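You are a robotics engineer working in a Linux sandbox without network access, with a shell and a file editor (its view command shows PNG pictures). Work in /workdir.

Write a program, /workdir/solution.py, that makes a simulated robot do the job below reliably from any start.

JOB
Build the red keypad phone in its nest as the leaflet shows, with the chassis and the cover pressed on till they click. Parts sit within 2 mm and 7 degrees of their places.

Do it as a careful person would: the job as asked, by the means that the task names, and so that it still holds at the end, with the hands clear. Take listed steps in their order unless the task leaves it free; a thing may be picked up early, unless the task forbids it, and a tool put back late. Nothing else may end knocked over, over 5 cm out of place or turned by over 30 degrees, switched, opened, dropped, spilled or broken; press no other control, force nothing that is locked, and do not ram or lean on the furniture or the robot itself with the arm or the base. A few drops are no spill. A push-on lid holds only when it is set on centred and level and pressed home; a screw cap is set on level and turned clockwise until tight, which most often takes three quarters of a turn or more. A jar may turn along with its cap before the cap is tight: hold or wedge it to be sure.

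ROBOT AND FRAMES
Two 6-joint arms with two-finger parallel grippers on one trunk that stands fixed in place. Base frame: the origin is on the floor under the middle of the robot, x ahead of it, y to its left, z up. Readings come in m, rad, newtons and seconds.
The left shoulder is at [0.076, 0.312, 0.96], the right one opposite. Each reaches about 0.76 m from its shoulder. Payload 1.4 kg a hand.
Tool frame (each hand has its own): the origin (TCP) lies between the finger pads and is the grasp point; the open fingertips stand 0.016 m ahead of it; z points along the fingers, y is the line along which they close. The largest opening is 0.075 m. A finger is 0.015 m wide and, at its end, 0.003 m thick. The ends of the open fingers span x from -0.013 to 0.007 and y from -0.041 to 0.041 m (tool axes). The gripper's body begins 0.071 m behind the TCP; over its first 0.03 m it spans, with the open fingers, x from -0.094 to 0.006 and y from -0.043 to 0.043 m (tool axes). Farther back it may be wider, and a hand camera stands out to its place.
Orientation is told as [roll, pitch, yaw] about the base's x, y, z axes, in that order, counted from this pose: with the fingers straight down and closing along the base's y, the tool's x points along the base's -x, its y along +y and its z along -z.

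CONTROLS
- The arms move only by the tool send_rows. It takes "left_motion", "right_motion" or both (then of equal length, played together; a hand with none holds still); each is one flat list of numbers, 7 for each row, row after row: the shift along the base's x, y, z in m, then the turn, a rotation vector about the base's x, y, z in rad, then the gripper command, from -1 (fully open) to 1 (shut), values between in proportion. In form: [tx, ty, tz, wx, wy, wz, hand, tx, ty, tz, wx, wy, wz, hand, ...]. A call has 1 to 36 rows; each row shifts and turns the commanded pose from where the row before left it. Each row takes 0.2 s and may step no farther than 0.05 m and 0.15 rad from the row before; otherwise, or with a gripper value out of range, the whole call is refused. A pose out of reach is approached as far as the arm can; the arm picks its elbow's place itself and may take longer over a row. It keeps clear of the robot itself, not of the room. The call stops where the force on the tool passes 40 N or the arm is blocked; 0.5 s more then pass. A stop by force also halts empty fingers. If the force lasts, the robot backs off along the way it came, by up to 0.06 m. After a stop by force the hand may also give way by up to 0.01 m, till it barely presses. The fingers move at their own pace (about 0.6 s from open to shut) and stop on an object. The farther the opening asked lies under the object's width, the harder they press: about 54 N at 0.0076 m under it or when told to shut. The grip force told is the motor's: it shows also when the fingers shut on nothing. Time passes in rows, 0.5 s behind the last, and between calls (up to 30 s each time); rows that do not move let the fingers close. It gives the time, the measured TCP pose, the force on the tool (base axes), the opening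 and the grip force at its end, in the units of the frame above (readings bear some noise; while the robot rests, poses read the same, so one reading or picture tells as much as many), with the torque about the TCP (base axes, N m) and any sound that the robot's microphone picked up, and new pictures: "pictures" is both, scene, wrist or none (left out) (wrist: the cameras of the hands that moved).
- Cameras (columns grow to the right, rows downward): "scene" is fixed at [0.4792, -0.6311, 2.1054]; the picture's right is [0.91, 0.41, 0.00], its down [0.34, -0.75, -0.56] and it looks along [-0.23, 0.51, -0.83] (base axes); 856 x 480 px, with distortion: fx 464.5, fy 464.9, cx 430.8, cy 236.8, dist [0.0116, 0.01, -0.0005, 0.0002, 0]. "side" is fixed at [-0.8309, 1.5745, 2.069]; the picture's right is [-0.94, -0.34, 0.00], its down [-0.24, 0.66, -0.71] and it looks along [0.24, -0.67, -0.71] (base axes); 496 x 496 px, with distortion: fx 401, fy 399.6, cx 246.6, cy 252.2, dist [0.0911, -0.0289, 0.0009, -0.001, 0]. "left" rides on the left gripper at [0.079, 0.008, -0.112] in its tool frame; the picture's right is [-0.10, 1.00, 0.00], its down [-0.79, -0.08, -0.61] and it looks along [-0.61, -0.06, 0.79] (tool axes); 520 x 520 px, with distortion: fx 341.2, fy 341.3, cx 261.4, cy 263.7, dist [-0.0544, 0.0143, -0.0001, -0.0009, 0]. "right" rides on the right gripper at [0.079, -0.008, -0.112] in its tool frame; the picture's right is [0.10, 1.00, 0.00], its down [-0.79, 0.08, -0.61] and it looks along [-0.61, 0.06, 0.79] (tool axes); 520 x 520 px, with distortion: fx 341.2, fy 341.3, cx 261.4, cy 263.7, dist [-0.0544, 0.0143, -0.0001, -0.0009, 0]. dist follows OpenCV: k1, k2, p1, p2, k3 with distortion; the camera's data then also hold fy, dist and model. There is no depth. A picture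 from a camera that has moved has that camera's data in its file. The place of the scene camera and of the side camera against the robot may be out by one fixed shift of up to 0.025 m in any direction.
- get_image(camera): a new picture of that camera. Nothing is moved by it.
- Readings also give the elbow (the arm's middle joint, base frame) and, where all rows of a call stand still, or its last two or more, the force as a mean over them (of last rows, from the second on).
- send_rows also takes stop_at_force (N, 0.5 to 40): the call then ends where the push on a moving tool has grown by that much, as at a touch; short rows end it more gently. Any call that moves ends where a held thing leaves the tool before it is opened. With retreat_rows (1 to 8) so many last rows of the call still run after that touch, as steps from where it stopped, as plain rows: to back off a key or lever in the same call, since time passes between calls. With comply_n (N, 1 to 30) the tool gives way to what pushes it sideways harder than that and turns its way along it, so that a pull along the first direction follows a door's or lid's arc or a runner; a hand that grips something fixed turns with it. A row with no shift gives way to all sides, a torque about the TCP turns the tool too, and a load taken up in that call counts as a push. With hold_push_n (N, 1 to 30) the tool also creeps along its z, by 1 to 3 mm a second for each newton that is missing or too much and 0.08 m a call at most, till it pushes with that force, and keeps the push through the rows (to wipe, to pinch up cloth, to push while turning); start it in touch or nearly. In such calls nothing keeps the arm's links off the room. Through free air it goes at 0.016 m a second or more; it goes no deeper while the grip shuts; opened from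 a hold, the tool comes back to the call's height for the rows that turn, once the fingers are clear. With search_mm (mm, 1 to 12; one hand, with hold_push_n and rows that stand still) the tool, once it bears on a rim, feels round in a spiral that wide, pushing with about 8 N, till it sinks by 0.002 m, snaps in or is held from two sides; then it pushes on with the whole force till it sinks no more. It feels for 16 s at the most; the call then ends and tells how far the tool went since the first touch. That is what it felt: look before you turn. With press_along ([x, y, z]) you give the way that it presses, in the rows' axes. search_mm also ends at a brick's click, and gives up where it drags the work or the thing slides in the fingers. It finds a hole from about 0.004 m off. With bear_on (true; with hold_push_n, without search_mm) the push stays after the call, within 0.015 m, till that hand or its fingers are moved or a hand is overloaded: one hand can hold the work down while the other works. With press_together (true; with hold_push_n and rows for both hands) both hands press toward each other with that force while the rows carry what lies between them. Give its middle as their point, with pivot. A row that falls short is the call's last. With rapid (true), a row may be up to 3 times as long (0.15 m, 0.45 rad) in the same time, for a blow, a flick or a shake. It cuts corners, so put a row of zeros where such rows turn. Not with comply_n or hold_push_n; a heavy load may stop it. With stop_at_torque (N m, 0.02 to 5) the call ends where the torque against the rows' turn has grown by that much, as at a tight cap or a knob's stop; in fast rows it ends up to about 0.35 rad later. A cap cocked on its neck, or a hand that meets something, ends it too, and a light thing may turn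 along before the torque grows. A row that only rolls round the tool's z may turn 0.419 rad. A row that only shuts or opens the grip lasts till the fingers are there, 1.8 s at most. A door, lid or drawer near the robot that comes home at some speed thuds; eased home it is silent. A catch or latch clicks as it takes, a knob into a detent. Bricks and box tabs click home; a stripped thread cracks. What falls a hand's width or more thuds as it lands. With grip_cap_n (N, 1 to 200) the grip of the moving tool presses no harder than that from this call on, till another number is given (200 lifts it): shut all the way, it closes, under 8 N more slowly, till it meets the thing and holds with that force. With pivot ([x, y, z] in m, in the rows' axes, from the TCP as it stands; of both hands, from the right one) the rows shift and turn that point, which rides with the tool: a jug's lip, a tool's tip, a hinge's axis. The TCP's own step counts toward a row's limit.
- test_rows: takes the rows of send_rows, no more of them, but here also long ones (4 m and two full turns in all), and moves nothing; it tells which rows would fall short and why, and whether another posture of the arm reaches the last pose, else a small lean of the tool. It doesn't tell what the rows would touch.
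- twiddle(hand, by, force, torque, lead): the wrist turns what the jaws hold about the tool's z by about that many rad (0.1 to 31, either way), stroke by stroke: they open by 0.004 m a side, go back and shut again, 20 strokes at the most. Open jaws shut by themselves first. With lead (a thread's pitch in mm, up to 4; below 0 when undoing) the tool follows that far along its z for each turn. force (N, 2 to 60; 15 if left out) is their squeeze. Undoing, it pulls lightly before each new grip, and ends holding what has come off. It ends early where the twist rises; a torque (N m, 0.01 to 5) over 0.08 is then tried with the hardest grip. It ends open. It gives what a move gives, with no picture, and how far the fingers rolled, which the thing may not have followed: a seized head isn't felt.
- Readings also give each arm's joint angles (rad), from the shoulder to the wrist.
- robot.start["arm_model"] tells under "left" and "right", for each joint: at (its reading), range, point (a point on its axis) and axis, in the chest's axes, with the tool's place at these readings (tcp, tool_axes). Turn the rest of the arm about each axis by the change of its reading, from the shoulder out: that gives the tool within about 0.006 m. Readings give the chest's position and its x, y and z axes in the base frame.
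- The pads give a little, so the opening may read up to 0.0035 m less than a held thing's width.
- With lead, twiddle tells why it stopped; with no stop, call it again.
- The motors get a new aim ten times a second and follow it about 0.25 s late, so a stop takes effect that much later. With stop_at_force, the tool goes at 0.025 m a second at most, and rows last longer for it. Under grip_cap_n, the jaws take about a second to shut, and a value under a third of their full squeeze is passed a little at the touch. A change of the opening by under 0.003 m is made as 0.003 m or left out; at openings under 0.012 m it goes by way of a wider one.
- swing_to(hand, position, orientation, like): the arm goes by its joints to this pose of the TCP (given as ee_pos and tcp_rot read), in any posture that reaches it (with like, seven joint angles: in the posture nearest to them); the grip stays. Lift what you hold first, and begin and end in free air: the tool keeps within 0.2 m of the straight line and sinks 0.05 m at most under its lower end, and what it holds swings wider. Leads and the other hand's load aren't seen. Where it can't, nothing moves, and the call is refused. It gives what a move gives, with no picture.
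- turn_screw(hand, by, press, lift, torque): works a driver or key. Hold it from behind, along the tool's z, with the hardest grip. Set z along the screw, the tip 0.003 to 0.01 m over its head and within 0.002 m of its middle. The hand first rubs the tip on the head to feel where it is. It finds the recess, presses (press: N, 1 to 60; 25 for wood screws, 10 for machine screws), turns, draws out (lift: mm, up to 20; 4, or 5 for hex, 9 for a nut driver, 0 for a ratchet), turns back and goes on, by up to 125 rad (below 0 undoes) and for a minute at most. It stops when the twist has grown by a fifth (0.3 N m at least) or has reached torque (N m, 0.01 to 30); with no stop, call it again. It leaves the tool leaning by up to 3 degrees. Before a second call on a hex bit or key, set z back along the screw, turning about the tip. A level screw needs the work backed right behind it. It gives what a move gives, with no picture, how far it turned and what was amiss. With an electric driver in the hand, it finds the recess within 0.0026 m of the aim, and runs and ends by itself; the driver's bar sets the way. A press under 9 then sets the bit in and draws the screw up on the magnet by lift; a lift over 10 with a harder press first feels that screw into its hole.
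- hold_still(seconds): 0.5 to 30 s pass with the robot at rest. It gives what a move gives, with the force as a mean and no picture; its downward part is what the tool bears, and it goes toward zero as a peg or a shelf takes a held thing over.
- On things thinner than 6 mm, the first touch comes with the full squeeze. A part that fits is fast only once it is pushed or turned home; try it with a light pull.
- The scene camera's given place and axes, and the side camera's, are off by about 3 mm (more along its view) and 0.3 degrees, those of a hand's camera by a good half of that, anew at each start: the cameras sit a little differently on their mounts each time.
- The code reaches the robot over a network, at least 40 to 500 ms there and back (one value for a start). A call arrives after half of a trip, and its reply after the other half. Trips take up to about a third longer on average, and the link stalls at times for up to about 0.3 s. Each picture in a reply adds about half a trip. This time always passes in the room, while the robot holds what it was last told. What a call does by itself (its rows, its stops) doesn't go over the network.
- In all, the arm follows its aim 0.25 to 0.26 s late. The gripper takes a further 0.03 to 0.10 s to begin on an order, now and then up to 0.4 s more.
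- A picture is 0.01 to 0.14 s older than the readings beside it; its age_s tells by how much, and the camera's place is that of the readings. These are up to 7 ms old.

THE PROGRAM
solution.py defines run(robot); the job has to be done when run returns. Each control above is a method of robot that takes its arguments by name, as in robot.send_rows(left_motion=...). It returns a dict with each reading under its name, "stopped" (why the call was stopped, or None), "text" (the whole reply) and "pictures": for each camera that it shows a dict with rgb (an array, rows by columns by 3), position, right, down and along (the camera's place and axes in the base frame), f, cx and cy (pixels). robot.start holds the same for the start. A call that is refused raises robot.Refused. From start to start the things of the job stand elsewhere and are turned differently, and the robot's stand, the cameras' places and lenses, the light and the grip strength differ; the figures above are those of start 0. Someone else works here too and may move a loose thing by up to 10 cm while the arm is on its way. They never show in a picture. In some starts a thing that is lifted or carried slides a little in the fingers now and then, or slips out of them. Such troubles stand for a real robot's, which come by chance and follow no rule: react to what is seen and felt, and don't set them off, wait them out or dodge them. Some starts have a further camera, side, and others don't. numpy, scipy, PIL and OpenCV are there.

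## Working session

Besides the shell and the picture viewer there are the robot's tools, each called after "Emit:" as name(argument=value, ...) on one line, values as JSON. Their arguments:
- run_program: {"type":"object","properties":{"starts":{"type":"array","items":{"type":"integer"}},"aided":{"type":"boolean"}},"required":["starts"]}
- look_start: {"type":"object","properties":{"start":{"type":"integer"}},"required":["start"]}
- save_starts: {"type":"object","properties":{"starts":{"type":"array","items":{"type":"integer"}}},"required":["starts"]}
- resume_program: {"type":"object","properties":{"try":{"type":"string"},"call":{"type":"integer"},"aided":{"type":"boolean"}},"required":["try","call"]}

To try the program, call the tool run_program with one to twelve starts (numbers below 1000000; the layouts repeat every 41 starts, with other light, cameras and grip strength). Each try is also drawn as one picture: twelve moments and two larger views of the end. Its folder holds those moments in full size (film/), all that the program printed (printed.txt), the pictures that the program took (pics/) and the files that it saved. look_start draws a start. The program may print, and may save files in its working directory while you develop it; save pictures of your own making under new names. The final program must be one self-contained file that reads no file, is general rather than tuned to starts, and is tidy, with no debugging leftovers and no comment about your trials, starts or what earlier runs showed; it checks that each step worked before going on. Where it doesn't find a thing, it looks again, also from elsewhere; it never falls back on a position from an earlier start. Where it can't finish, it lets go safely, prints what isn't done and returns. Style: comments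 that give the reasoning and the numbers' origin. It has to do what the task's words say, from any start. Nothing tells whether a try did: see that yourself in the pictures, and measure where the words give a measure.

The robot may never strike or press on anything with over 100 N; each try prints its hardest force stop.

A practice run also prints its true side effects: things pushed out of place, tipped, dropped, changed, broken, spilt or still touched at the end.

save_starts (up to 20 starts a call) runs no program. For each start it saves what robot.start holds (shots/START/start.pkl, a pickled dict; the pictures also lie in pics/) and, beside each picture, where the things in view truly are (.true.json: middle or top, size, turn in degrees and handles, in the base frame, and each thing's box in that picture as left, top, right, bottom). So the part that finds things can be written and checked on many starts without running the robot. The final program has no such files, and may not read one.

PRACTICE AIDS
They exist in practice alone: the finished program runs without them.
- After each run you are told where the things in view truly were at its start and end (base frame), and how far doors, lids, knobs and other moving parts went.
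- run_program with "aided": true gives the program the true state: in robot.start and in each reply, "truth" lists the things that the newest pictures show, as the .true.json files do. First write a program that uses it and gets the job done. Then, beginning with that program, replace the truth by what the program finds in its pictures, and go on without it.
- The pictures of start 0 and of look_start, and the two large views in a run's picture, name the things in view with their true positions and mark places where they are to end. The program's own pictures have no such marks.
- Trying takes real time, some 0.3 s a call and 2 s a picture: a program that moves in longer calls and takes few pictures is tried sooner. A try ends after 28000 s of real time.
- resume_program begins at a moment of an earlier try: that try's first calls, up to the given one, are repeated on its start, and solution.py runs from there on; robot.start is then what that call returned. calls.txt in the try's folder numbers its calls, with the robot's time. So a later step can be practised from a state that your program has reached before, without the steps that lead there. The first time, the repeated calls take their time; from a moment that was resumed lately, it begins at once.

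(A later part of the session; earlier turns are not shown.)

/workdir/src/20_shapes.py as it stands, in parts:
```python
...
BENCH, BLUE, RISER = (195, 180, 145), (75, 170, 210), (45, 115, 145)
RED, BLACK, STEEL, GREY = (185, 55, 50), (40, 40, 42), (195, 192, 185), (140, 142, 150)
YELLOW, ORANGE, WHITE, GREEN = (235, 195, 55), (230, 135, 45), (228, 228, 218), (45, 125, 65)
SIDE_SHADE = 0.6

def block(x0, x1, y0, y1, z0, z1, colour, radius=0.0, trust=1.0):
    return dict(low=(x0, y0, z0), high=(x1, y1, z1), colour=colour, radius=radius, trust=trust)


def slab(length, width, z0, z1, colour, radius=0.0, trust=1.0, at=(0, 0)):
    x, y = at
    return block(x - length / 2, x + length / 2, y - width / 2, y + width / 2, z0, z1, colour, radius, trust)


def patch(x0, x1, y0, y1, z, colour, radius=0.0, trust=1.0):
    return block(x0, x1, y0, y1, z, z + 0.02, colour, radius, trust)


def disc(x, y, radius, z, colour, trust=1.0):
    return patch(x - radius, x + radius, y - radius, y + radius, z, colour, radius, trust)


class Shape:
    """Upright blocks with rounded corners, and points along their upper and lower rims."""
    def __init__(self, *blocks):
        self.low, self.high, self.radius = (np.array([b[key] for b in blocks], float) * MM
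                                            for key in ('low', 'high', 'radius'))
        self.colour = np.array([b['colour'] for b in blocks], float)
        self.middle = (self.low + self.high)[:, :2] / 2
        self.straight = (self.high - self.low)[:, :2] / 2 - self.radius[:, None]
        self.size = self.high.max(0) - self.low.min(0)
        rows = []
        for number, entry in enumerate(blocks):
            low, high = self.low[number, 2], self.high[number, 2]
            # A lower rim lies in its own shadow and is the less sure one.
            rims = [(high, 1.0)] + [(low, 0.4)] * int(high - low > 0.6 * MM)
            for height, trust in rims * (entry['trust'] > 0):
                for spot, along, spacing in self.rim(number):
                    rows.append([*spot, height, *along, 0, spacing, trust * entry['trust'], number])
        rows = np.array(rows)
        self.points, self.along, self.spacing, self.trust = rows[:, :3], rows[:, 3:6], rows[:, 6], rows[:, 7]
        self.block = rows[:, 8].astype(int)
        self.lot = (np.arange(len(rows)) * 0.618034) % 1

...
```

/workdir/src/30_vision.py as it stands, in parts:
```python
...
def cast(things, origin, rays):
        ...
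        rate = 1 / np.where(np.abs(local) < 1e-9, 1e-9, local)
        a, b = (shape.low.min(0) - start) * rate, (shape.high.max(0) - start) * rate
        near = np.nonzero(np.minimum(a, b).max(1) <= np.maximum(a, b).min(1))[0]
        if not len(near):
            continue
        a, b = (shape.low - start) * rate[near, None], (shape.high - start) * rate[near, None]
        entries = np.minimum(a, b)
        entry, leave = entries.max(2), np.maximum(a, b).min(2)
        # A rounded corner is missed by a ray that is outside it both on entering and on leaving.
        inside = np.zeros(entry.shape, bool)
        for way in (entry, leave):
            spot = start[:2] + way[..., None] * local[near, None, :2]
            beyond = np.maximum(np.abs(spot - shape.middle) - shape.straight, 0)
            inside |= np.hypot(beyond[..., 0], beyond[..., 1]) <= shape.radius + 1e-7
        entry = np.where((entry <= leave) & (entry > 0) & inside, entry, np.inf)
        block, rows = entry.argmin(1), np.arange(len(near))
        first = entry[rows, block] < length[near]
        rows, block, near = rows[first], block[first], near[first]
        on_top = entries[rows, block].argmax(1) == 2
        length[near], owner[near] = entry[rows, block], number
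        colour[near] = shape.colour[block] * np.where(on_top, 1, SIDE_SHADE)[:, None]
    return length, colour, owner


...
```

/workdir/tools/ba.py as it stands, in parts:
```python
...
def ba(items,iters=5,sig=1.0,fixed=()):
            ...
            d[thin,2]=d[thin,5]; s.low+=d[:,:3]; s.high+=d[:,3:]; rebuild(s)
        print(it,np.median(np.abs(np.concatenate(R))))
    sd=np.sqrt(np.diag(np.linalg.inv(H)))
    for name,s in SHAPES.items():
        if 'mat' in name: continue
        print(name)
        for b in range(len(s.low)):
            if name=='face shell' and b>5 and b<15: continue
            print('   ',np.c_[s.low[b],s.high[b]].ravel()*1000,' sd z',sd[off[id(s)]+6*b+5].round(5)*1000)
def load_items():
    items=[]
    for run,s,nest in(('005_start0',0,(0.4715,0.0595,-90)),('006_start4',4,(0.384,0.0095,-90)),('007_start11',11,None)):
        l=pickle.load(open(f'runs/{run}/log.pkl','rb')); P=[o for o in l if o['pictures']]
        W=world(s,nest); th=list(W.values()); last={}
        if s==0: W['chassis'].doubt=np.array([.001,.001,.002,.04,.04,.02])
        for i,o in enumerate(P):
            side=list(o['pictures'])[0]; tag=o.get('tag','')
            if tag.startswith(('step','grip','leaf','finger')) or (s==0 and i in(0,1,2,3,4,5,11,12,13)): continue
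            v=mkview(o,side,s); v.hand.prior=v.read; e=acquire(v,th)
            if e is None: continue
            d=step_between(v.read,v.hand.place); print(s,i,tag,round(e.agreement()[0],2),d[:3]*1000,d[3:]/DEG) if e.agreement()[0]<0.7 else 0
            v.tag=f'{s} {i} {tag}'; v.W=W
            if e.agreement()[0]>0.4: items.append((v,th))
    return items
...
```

View /workdir/view/p.png

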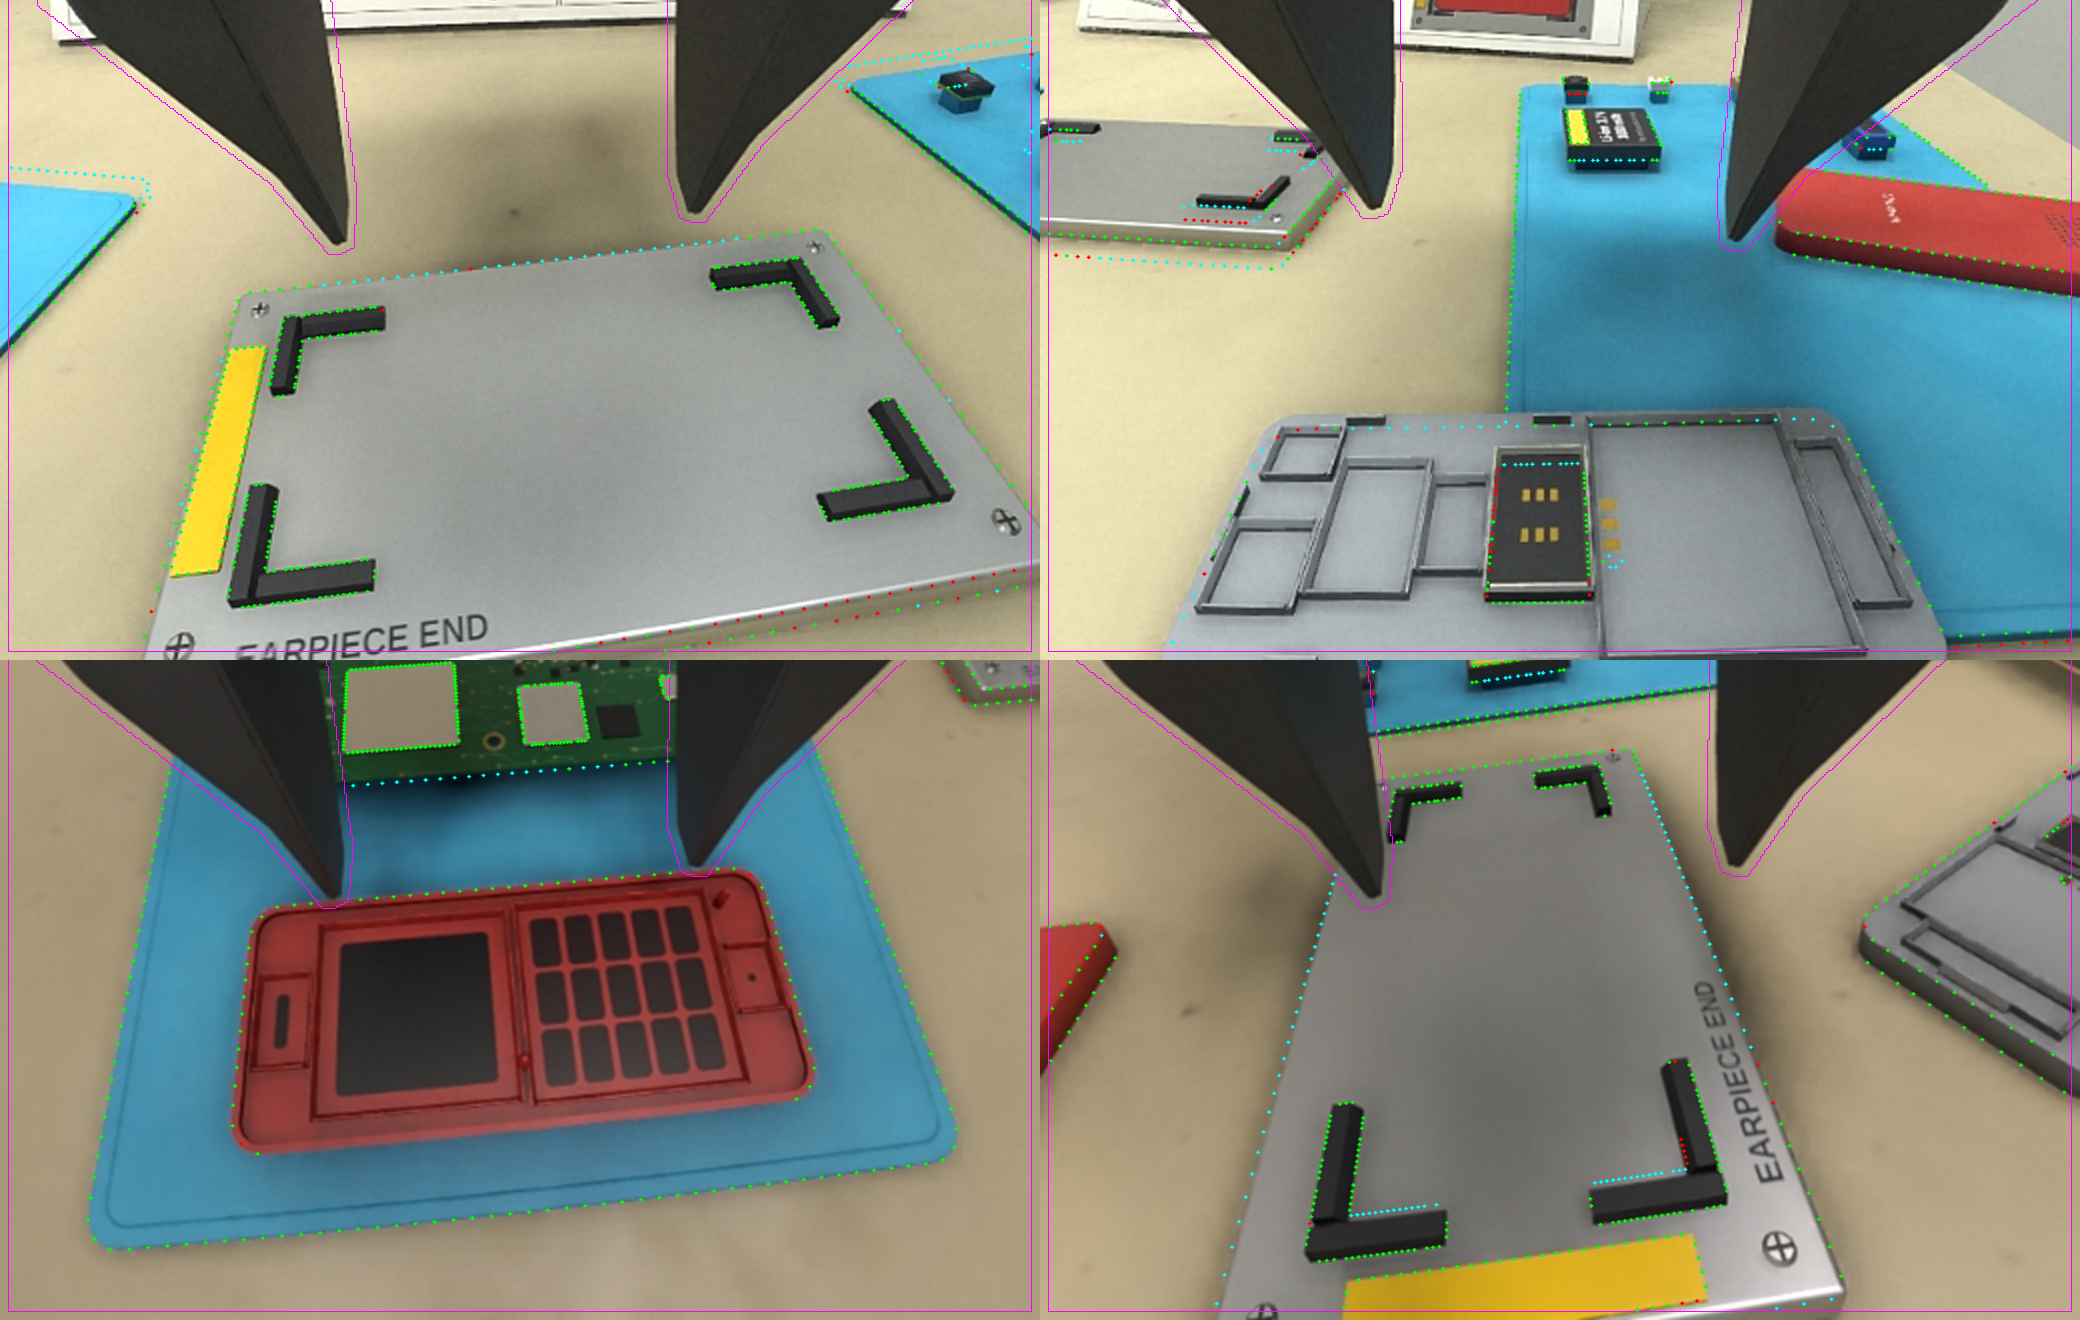

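```bash
cd /workdir; python3 - <<'E'
import re
s=open('src/20_shapes.py').read()
s=s.replace('''def block(x0, x1, y0, y1, z0, z1, colour, radius=0.0, trust=1.0):
    return dict(low=(x0, y0, z0), high=(x1, y1, z1), colour=colour, radius=radius, trust=trust)


def slab(length, width, z0, z1, colour, radius=0.0, trust=1.0, at=(0, 0)):
    x, y = at
    return block(x - length / 2, x + length / 2, y - width / 2, y + width / 2, z0, z1, colour, radius, trust)


def patch(x0, x1, y0, y1, z, colour, radius=0.0, trust=1.0):
    return block(x0, x1, y0, y1, z, z + 0.02, colour, radius, trust)


def disc(x, y, radius, z, colour, trust=1.0):
    return patch(x - radius, x + radius, y - radius, y + radius, z, colour, radius, trust)
''','''def slab(length, width, z0, z1, colour, at=(0, 0), radius=0.0, wall=np.inf, trust=1.0):
    """An upright block; with a wall it is open at the top, like a tray."""
    x, y = at
    return dict(low=(x - length / 2, y - width / 2, z0), high=(x + length / 2, y + width / 2, z1),
                colour=colour, radius=radius, wall=wall, trust=trust)


def patch(length, width, z, colour, at=(0, 0), radius=0.0, trust=1.0):
    return slab(length, width, z, z + 0.02, colour, at, radius, trust=trust)


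def disc(diameter, z, colour, at=(0, 0), trust=1.0):
    return patch(diameter, diameter, z, colour, at, diameter / 2, trust)
''')
s=s.replace('''self.low, self.high, self.radius = (np.array([b[key] for b in blocks], float) * MM
                                            for key in ('low', 'high', 'radius'))''','''self.low, self.high, self.radius, self.wall = (np.array([b[key] for b in blocks], float) * MM
                                                       for key in ('low', 'high', 'radius', 'wall'))''')
open('src/20_shapes.py','w').write(s)
s=open('src/30_vision.py').read()
a=s.index("        # A rounded corner is missed"); b=s.index("        block, rows = entry.argmin")
s=s[:a]+'''        on_top = entries[..., 2] == entry
        # How far inside the rounded outline the ray is, on entering and on leaving a block.
        inside = []
        for way in (entry, leave):
            beyond = np.abs(start[:2] + way[..., None] * local[near, None, :2] - shape.middle) - shape.straight
            outside = np.maximum(beyond, 0)
            inside.append(shape.radius - np.hypot(outside[..., 0], outside[..., 1]) - np.minimum(beyond.max(2), 0))
        hits = (entry <= leave) & (entry > 0) & (np.maximum(*inside) > -1e-7)
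        hollow = inside[0] > shape.wall
        on_top = np.where(hollow, inside[1] > 1e-6, on_top)
        entry = np.where(hits, np.where(hollow, leave, entry), np.inf)
'''+s[b:]
s=s.replace("        on_top = entries[rows, block].argmax(1) == 2\n","").replace("np.where(on_top, 1, SIDE_SHADE)","np.where(on_top[rows, block], 1, SIDE_SHADE)")
open('src/30_vision.py','w').write(s)
E
cat > src/25_models.py <<'E'

GOLD, SLATE = (215, 170, 70), (60, 60, 60)
SHAPES = {
    'left mat': Shape(slab(190, 300, 0, 3, BLUE, radius=8)), 'right mat': Shape(slab(190, 300, 0, 3, BLUE, radius=8)),
    'nest': Shape(slab(164, 92, 0, 8, (150, 150, 150)), patch(9, 52, 8.8, YELLOW, (-75.5, 0)),
        *[slab(25, 4.8, 8, 11.5, BLACK, (x * 55, y * 30)) for x in (-1, 1) for y in (-1, 1)],
        *[slab(4.8, 16.5, 8, 11.5, BLACK, (x * 65.1, y * 19.6)) for x in (-1, 1) for y in (-1, 1)]),
    'face shell': Shape(slab(124, 54, 0, 4.3, RED, radius=8, wall=1.5), patch(35, 33.4, 1.5, BLACK, (-23, 0), 1), patch(3, 12, 1.5, BLACK, (-53, 0), 1.4),
        *[patch(6.5, 11.6, 1.5, BLACK, (8+8.2*i, y), 1.2) for i in range(5) for y in (-13,0,13)]),
    'main board': Shape(slab(116, 47, 0, 1.6, GREEN), patch(32,30,3.4,STEEL,(-26,0)), patch(18,21,3.4,STEEL,(17,-6.5)), patch(7.5,8.5,3.2,STEEL,(54,0))),
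    'display': Shape(slab(42, 40, 0, 5, STEEL), patch(15.7,18,5.6,ORANGE,(13.2,0)), patch(3,14,5.7,BLACK,(7,0))),
    'keypad': Shape(slab(44, 42, 0, 4.7, WHITE), patch(3,24,5.3,GREEN,(-20,0))),
    'earpiece': Shape(slab(10, 18, 0, 4.8, BLACK), patch(8,16,5.8,STEEL)),
    'microphone': Shape(slab(9, 13, 0, 5, ORANGE), disc(5.6,5.5,STEEL)),
    'chassis': Shape(slab(124, 54, 0, 7, GREY, radius=8), slab(18,28,7,10,SLATE,(-3,0)), slab(17.8,27.8,10,12,STEEL,(-3,0),wall=0.9), patch(16,26,11,SLATE,(-3,0)),
        *[patch(1.7,2.7,11.5,GOLD,(x,y)) for x in(-5.6,-3,-.4) for y in(-4,4)], *[patch(3.2,2.1,7.5,GOLD,(10.2,y)) for y in(-4,0,4)]),
    'battery cover': Shape(slab(124, 54, 0, 8.2, RED, radius=8), disc(6.8,9,WHITE,(-50.6,15.6)), disc(9,9,(80,80,90),(-50.6,-8.1))),
    'small battery': Shape(slab(38, 44, 0, 5.8, BLACK), patch(7.2,40.3,6.4,YELLOW,(-13.5,0))),
    'aerial': Shape(slab(7, 30, 0, 5.7, ORANGE)),
    'loudspeaker': Shape(slab(15, 24, 0, 5.4, (55, 85, 165)), patch(10,19,5.9,SLATE,radius=3.5)),
    'camera': Shape(slab(13, 13, 0, 5, BLACK)),
    'torch lamp': Shape(slab(11, 9, 0, 5.5, WHITE), disc(4.4,6,YELLOW)),
    'vibration motor': Shape(slab(9, 16, 0, 4.1, (140, 105, 35)), patch(5.2,13,4.6,(160,160,155),radius=1)),
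    'test card': Shape(slab(15, 25, 0, 0.55, (45,120,115)), patch(15,16.8,0.9,YELLOW,(0,-4.1))),
}
KITS = {'left mat': {'face shell': (0, -108.5), 'main board': (0, -22.5), 'display': (-42, 55.5), 'keypad': (42, 55.5),
                     'earpiece': (-42, 121.5), 'microphone': (42, 121.5)},
        'right mat': {'small battery': (-56.2, 52), 'aerial': (6, 52), 'loudspeaker': (58.2, 52), 'camera': (-66, 120),
                      'torch lamp': (-22, 120), 'vibration motor': (22, 120), 'test card': (66, 120)}}
E
sed -i 's/(0.4715,0.0595,-90)/(0.4785,0.060,-90)/; s/(0.384,0.0095,-90)/(0.384,0.0105,-90)/' tools/ba.py
sed -i "s/print('   ',np.c_\[s.low\[b\],s.high\[b\]\].ravel()\*1000,/print('   ',(s.high-s.low)[b,:2]*1000,s.middle[b]*1000,np.r_[s.low[b,2],s.high[b,2]]*1000,/" tools/ba.py
time python3 tools/ba.py
```

```text
0 6  0.69 [5.96 5.75 0.02] [0.34 0.68 1.58]
0 14  0.63 [-0.13  5.86 -3.32] [-0.96 -2.19  1.41]
4 53 chassis -45 -10 0.61 [-10.01  -6.2    1.11] [1.78 0.21 1.32]
4 55 chassis 45 -10 0.56 [  3.77 -11.45   4.62] [0.22 1.54 1.11]
4 56 chassis 90 -10 0.61 [11.97 -5.2   8.01] [-0.95  2.09  1.23]
11 8 chassis -45 -10 0.69 [ 2.76  5.42 -1.09] [ 3.92  2.87 -0.24]
0 0.23221731767316567
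1 0.13290168567208402
2 0.12326650500607635
3 0.1182746390646817
4 0.11809713688491089
5 0.1181088430485874
nest
    [163.65  91.34] [-0.2   0.36] [0.   7.85]  sd z 0.09000000000000001
    [ 8.88 51.96] [-75.66   0.06] [9.14 9.16]  sd z 0.1
    [25.55  5.23] [-55.05 -30.11] [8.88 9.65]  sd z 0.15
    [24.95  4.95] [-55.08  30.05] [ 8.31 11.62]  sd z 0.18000000000000002
    [25.73  4.6 ] [ 55.29 -30.36] [ 8.67 10.72]  sd z 0.24000000000000002
    [25.14  5.2 ] [55.16 29.94] [ 8.52 11.55]  sd z 0.19
    [ 4.88 16.47] [-65.28 -19.52] [ 8.4  10.89]  sd z 0.2
    [ 4.76 16.32] [-65.23  19.71] [ 8.27 11.31]  sd z 0.29
    [ 4.91 16.38] [ 65.23 -19.66] [ 8.11 11.49]  sd z 0.25
    [ 5.32 16.41] [65.34 19.64] [ 8.49 11.1 ]  sd z 0.17
face shell
    [124.    54.05] [0.01 0.  ] [-0.    4.49]  sd z 0.09000000000000001
    [34.88 33.89] [-23.37  -0.05] [2.32 2.34]  sd z 0.11
    [ 2.91 11.88] [-53.34  -0.07] [2.31 2.33]  sd z 0.2
    [ 6.67 11.82] [  7.5  -13.03] [2.28 2.3 ]  sd z 0.16
    [ 6.65 11.76] [ 7.5  -0.04] [2.29 2.31]  sd z 0.15
    [ 6.64 11.77] [ 7.49 12.99] [2.24 2.26]  sd z 0.16
    [ 6.65 11.81] [ 40.25 -13.  ] [2.27 2.29]  sd z 0.19
    [ 6.63 11.73] [40.24 -0.01] [2.27 2.29]  sd z 0.19
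    [ 6.62 11.76] [40.25 13.03] [2.22 2.24]  sd z 0.19
main board
    [115.98  47.05] [0. 0.] [0.   1.52]  sd z 0.08
    [31.86 29.9 ] [-25.98  -0.01] [3.38 3.4 ]  sd z 0.09000000000000001
    [17.86 20.89] [17.02 -6.47] [3.32 3.34]  sd z 0.09000000000000001
    [7.49 8.54] [54.    0.07] [3.11 3.13]  sd z 0.12000000000000001
display
    [41.99 39.97] [0. 0.] [-0.   5.2]  sd z 0.1
    [15.74 18.04] [13.29  0.  ] [5.55 5.57]  sd z 0.12000000000000001
    [ 3.02 13.99] [6.96 0.02] [5.59 5.61]  sd z 0.13999999999999999
keypad
    [43.97 41.96] [0. 0.] [0.  4.6]  sd z 0.08
    [ 2.93 24.11] [-19.97  -0.02] [5.26 5.28]  sd z 0.13999999999999999
earpiece
    [10. 18.] [-0. -0.] [0.   4.41]  sd z 0.27
    [ 7.72 15.33] [0.12 0.58] [5.23 5.25]  sd z 0.23
microphone
    [ 8.99 12.99] [0. 0.] [0.   5.01]  sd z 0.15
    [5.55 6.09] [-0.   0.2] [5.21 5.23]  sd z 0.3
chassis
    [124.    54.01] [-0.  0.] [0.  7.1]  sd z 0.13999999999999999
    [17.39 27.7 ] [-3.3   0.21] [7.19 9.72]  sd z 0.46
    [17.63 27.41] [-2.73 -0.17] [10.14 11.84]  sd z 0.21000000000000002
    [16.87 26.86] [-2.38  0.08] [11.83 11.85]  sd z 0.18000000000000002
    [1.7 2.7] [-5.6 -4. ] [11.5  11.52]  sd z 1.0
    [1.7 2.7] [-5.6  4. ] [11.5  11.52]  sd z 1.0
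    [1.7 2.7] [-3. -4.] [11.5  11.52]  sd z 1.0
    [1.7 2.7] [-3.  4.] [11.5  11.52]  sd z 1.0
    [1.7 2.7] [-0.4 -4. ] [11.5  11.52]  sd z 1.0
    [1.7 2.7] [-0.4  4. ] [11.5  11.52]  sd z 1.0
    [3.28 2.16] [10.36 -3.91] [7.49 7.51]  sd z 0.25
    [3.2  2.12] [10.19  0.05] [7.58 7.6 ]  sd z 0.36000000000000004
    [3.27 2.11] [10.33  4.07] [7.53 7.55]  sd z 0.31
battery cover
    [123.99  53.98] [-0.  0.] [0.   8.11]  sd z 0.08
    [6.82 6.81] [-50.58  15.54] [8.94 8.96]  sd z 0.2
    [9.1  8.84] [-50.67  -8.14] [8.99 9.01]  sd z 0.18000000000000002
small battery
    [37.98 44.01] [-0. -0.] [0.   5.98]  sd z 0.09000000000000001
    [ 7.2  40.26] [-13.5   0. ] [6.42 6.44]  sd z 0.08
aerial
    [ 6.9 30. ] [-0.  0.] [0.   5.61]  sd z 0.08
loudspeaker
    [14.96 23.97] [0. 0.] [0.   5.36]  sd z 0.1
    [ 9.98 19.12] [-0.03  0.05] [5.9  5.92]  sd z 0.1
camera
    [13. 13.] [-0.  0.] [0.   5.04]  sd z 0.12999999999999998
torch lamp
    [10.98  8.99] [-0.  0.] [0.   5.44]  sd z 0.1
    [4.27 4.3 ] [0.07 0.1 ] [5.84 5.86]  sd z 0.2
vibration motor
    [ 8.96 15.98] [0. 0.] [0.   4.07]  sd z 0.1
    [ 5.17 12.99] [0.01 0.18] [4.4  4.42]  sd z 0.12000000000000001
test card
    [15.04 25.  ] [ 0. -0.] [0.   0.93]  sd z 0.1
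    [15.15 16.84] [ 0.   -4.08] [0.93 0.95]  sd z 0.11
left mat [467.42 319.09 740.  ] -105.69841501696789
right mat [ 478.61 -187.91  740.  ] -84.08886273941586
chassis [ 339.36 -116.72  741.85] -85.75367232811163
battery cover [ 461.45 -248.18  743.  ] 77.10196993144426
nest [484.    59.24 740.  ] -89.81260621063788
left mat [371.02 243.2  740.  ] -91.93883956340788
right mat [ 323.24 -219.57  740.  ] -87.8152113587953
chassis [238.51  16.77 740.  ] 28.21656082677148
battery cover [516.88  47.63 740.  ] -91.47077003511438
nest [383.92  10.41 740.  ] -90.07804015475918
left mat [353.1  277.05 740.  ] -98.02286730645227
right mat [ 358.87 -221.26  740.  ] -88.79010960871524
chassis [ 242.62 -307.99  743.  ] -88.94879654424972
battery cover [230.81  53.51 740.  ] 92.16151758420075
face shell [   0.03 -108.51   10.  ] [   0.02 -108.08   10.  ]
main board [  0.08 -22.5   10.  ] [  0.08 -22.18  10.  ]
display [-41.97  55.62  10.  ] [-41.95  55.95  10.  ]
keypad [42.05 55.68 10.  ] [42.08 55.95 10.  ]
earpiece [-42.18 121.48  10.  ] [-42.14 121.55  10.  ]
microphone [ 42.09 121.79  10.  ] [ 42.12 121.96  10.  ]
small battery [-56.24  51.88  10.  ] [-56.21  51.96  10.  ]
aerial [ 5.97 52.13 10.  ] [ 5.92 52.03 10.  ]
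loudspeaker [58.31 52.16 10.  ] [58.25 52.05 10.  ]
camera [-66.1  120.02  10.  ] [-66.15 120.04  10.  ]
torch lamp [-22.12 120.22  10.  ] [-22.19 120.22  10.  ]
vibration motor [ 22.12 120.26  10.  ] [ 22.01 120.32  10.  ]
test card [ 66.2  120.01  10.  ] [ 66.19 119.96  10.  ]
real	1m14.545s
user	1m30.015s
sys	0m2.786s
```

```bash
cd /workdir; ls -la . src tools runs view | head -120; cat src/10_geom.py src/20_shapes.py
```

```text
.:
total 44
drwxr-xr-x  9 agent agent 4096 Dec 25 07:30 .
drwxr-xr-x 22 root  root  4096 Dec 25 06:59 ..
drwxr-xr-x  2 agent agent 4096 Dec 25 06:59 pics
drwxr-xr-x  6 agent agent 4096 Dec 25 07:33 runs
drwxr-xr-x 45 agent agent 4096 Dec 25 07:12 shots
-rw-r--r--  1 agent agent 4516 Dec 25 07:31 solution.py
drwxr-xr-x  2 agent agent 4096 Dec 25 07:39 src
drwxr-xr-x  3 agent agent 4096 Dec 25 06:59 start0
drwxr-xr-x  2 agent agent 4096 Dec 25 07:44 tools
drwxr-xr-x  2 agent agent 4096 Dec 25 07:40 view

runs:
total 24
drwxr-xr-x 6 agent agent 4096 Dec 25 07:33 .
drwxr-xr-x 9 agent agent 4096 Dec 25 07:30 ..
drwxr-xr-x 4 agent agent 4096 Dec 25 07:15 004_start0
drwxr-xr-x 4 agent agent 4096 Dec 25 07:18 005_start0
drwxr-xr-x 4 agent agent 4096 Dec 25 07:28 006_start4
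drwxr-xr-x 4 agent agent 4096 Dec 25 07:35 007_start11

src:
total 36
drwxr-xr-x 2 agent agent  4096 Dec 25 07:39 .
drwxr-xr-x 9 agent agent  4096 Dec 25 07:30 ..
-rw-r--r-- 1 agent agent  1197 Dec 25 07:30 10_geom.py
-rw-r--r-- 1 agent agent  3762 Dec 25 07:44 20_shapes.py
-rw-r--r-- 1 agent agent  2637 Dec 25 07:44 25_models.py
-rw-r--r-- 1 agent agent 13656 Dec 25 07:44 30_vision.py

tools:
total 120
drwxr-xr-x 2 agent agent  4096 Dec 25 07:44 .
drwxr-xr-x 9 agent agent  4096 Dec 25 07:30 ..
-rw-r--r-- 1 agent agent   626 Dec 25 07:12 a1.py
-rw-r--r-- 1 agent agent  1064 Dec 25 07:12 a2.py
-rw-r--r-- 1 agent agent   829 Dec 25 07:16 a3.py
-rw-r--r-- 1 agent agent   505 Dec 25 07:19 a4.py
-rw-r--r-- 1 agent agent  1152 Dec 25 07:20 a5.py
-rw-r--r-- 1 agent agent   707 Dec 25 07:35 a6.py
-rw-r--r-- 1 agent agent   966 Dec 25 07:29 a7.py
-rw-r--r-- 1 agent agent   427 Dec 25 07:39 b1.py
-rw-r--r-- 1 agent agent   747 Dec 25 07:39 b2.py
-rw-r--r-- 1 agent agent  1249 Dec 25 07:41 b3.py
-rw-r--r-- 1 agent agent 27619 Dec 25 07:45 ba.pkl
-rw-r--r-- 1 agent agent  4772 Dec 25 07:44 ba.py
-rw-r--r-- 1 agent agent  1527 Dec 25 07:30 boot.py
-rw-r--r-- 1 agent agent  4160 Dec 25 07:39 dev.py
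-rw-r--r-- 1 agent agent  2811 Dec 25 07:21 explib.py
-rw-r--r-- 1 agent agent  7535 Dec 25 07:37 fing.pkl
-rw-r--r-- 1 agent agent  3963 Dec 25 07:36 fing.py
-rw-r--r-- 1 agent agent  1461 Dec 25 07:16 kin.py
-rw-r--r-- 1 agent agent  1293 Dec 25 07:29 plot.py

view:
total 24232
drwxr-xr-x 2 agent agent    4096 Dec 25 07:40 .
drwxr-xr-x 9 agent agent    4096 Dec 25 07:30 ..
-rw-r--r-- 1 agent agent 3730372 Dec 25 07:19 leaf.png
-rw-r--r-- 1 agent agent 3053004 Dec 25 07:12 ortho0.png
-rw-r--r-- 1 agent agent 2952005 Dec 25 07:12 ortho18.png
-rw-r--r-- 1 agent agent 2804772 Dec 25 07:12 ortho27.png
-rw-r--r-- 1 agent agent 2133677 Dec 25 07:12 ortho36.png
-rw-r--r-- 1 agent agent 2819194 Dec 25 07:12 ortho9.png
-rw-r--r-- 1 agent agent 2832079 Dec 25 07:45 p.png
-rw-r--r-- 1 agent agent 3533813 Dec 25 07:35 parts.png
-rw-r--r-- 1 agent agent  931925 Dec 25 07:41 q.png
import cv2
import numpy as np
from scipy.spatial.transform import Rotation

MM = 0.001
DEG = np.pi / 180


# ---------------------------------------------------------------- geometry

def turn(vector):
    return Rotation.from_rotvec(vector).as_matrix()


def turn_of(matrix):
    return Rotation.from_matrix(matrix).as_rotvec()


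def pose(rotation, position):
    frame = np.eye(4)
    frame[:3, :3], frame[:3, 3] = rotation, position
    return frame


def flat_pose(x, y, z, yaw=0.0):
    return pose(turn([0, 0, yaw]), [x, y, z])


def inverse(frame):
    return pose(frame[:3, :3].T, -frame[:3, :3].T @ frame[:3, 3])


def apply(frame, points):
    return np.asarray(points) @ frame[:3, :3].T + frame[:3, 3]


def nudged(frame, step):
    """The frame after a shift step[:3] and a turn step[3:] in its own axes."""
    return frame @ pose(turn(step[3:]), step[:3])


def step_between(start, end):
    """The step for which nudged(start, step) is end."""
    relative = inverse(start) @ end
    return np.r_[relative[:3, 3], turn_of(relative[:3, :3])]


def yaw_of(frame):
    return np.arctan2(frame[1, 0], frame[0, 0])


def wrapped(angle):
    return (angle + np.pi) % (2 * np.pi) - np.pi


# ------------------------------------------------------------------ shapes

BENCH_Z = 0.740
BENCH, BLUE, RISER = (195, 180, 145), (75, 170, 210), (45, 115, 145)
RED, BLACK, STEEL, GREY = (185, 55, 50), (40, 40, 42), (195, 192, 185), (140, 142, 150)
YELLOW, ORANGE, WHITE, GREEN = (235, 195, 55), (230, 135, 45), (228, 228, 218), (45, 125, 65)
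SIDE_SHADE = 0.6


def slab(length, width, z0, z1, colour, at=(0, 0), radius=0.0, wall=np.inf, trust=1.0):
    """An upright block; with a wall it is open at the top, like a tray."""
    x, y = at
    return dict(low=(x - length / 2, y - width / 2, z0), high=(x + length / 2, y + width / 2, z1),
                colour=colour, radius=radius, wall=wall, trust=trust)


def patch(length, width, z, colour, at=(0, 0), radius=0.0, trust=1.0):
    return slab(length, width, z, z + 0.02, colour, at, radius, trust=trust)


def disc(diameter, z, colour, at=(0, 0), trust=1.0):
    return patch(diameter, diameter, z, colour, at, diameter / 2, trust)


class Shape:
    """Upright blocks with rounded corners, and points along their upper and lower rims."""

    def __init__(self, *blocks):
        self.low, self.high, self.radius, self.wall = (np.array([b[key] for b in blocks], float) * MM
                                                       for key in ('low', 'high', 'radius', 'wall'))
        self.colour = np.array([b['colour'] for b in blocks], float)
        self.middle = (self.low + self.high)[:, :2] / 2
        self.straight = (self.high - self.low)[:, :2] / 2 - self.radius[:, None]
        self.size = self.high.max(0) - self.low.min(0)
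        rows = []
        for number, entry in enumerate(blocks):
            low, high = self.low[number, 2], self.high[number, 2]
            # A lower rim lies in its own shadow and is the less sure one.
            rims = [(high, 1.0)] + [(low, 0.4)] * int(high - low > 0.6 * MM)
            for height, trust in rims * (entry['trust'] > 0):
                for spot, along, spacing in self.rim(number):
                    rows.append([*spot, height, *along, 0, spacing, trust * entry['trust'], number])
        rows = np.array(rows)
        self.points, self.along, self.spacing, self.trust = rows[:, :3], rows[:, 3:6], rows[:, 6], rows[:, 7]
        self.block = rows[:, 8].astype(int)
        self.lot = (np.arange(len(rows)) * 0.618034) % 1

    def rim(self, number):
        middle, straight, radius = self.middle[number], self.straight[number], self.radius[number]
        spacing = np.clip((straight.max() + radius) / 12, 1 * MM, 4 * MM)
        for quarter in range(4):
            out = np.round([np.cos(quarter * np.pi / 2), np.sin(quarter * np.pi / 2)])
            along = np.array([-out[1], out[0]])
            half = straight @ np.abs(along) - (0.6 * MM if radius == 0 else 0)
            count = int(2 * half / spacing + 0.7)
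            for share in (np.arange(count) + 0.5) / max(count, 1):
                yield middle + out * (straight + radius) + along * half * (2 * share - 1), along, spacing
            count = int(radius * np.pi / 2 / spacing + 0.3)
            for angle in (np.arange(count) + 0.5) / max(count, 1) * np.pi / 2:
                ray = out * np.cos(angle) + along * np.sin(angle)
                yield middle + (out + along) * straight + ray * radius, (-ray[1], ray[0]), spacing


FINGER_PIECES = [
    [(5.4, 0, 15.1), (-6.3, 0, 15.1), (6.3, 2.5, 15.6), (-6.3, 2.5, 15.1), (6.4, 7.4, -12.2), (6.4, 0, -12.2),
     (-26.2, 0, -12.2)],
    [(6.4, 7.4, -12.2), (6.4, 0, -12.2), (-26.2, 0, -12.2), (6.8, 25.5, -57), (6.8, 0, -57), (-58, 0, -57)]]
BODY_BELOW = 0.29


def finger_points(points, side, opening):
    points = np.array(points, float) * MM
    points[:, 1] = side * (points[:, 1] + opening / 2)
    return points
```

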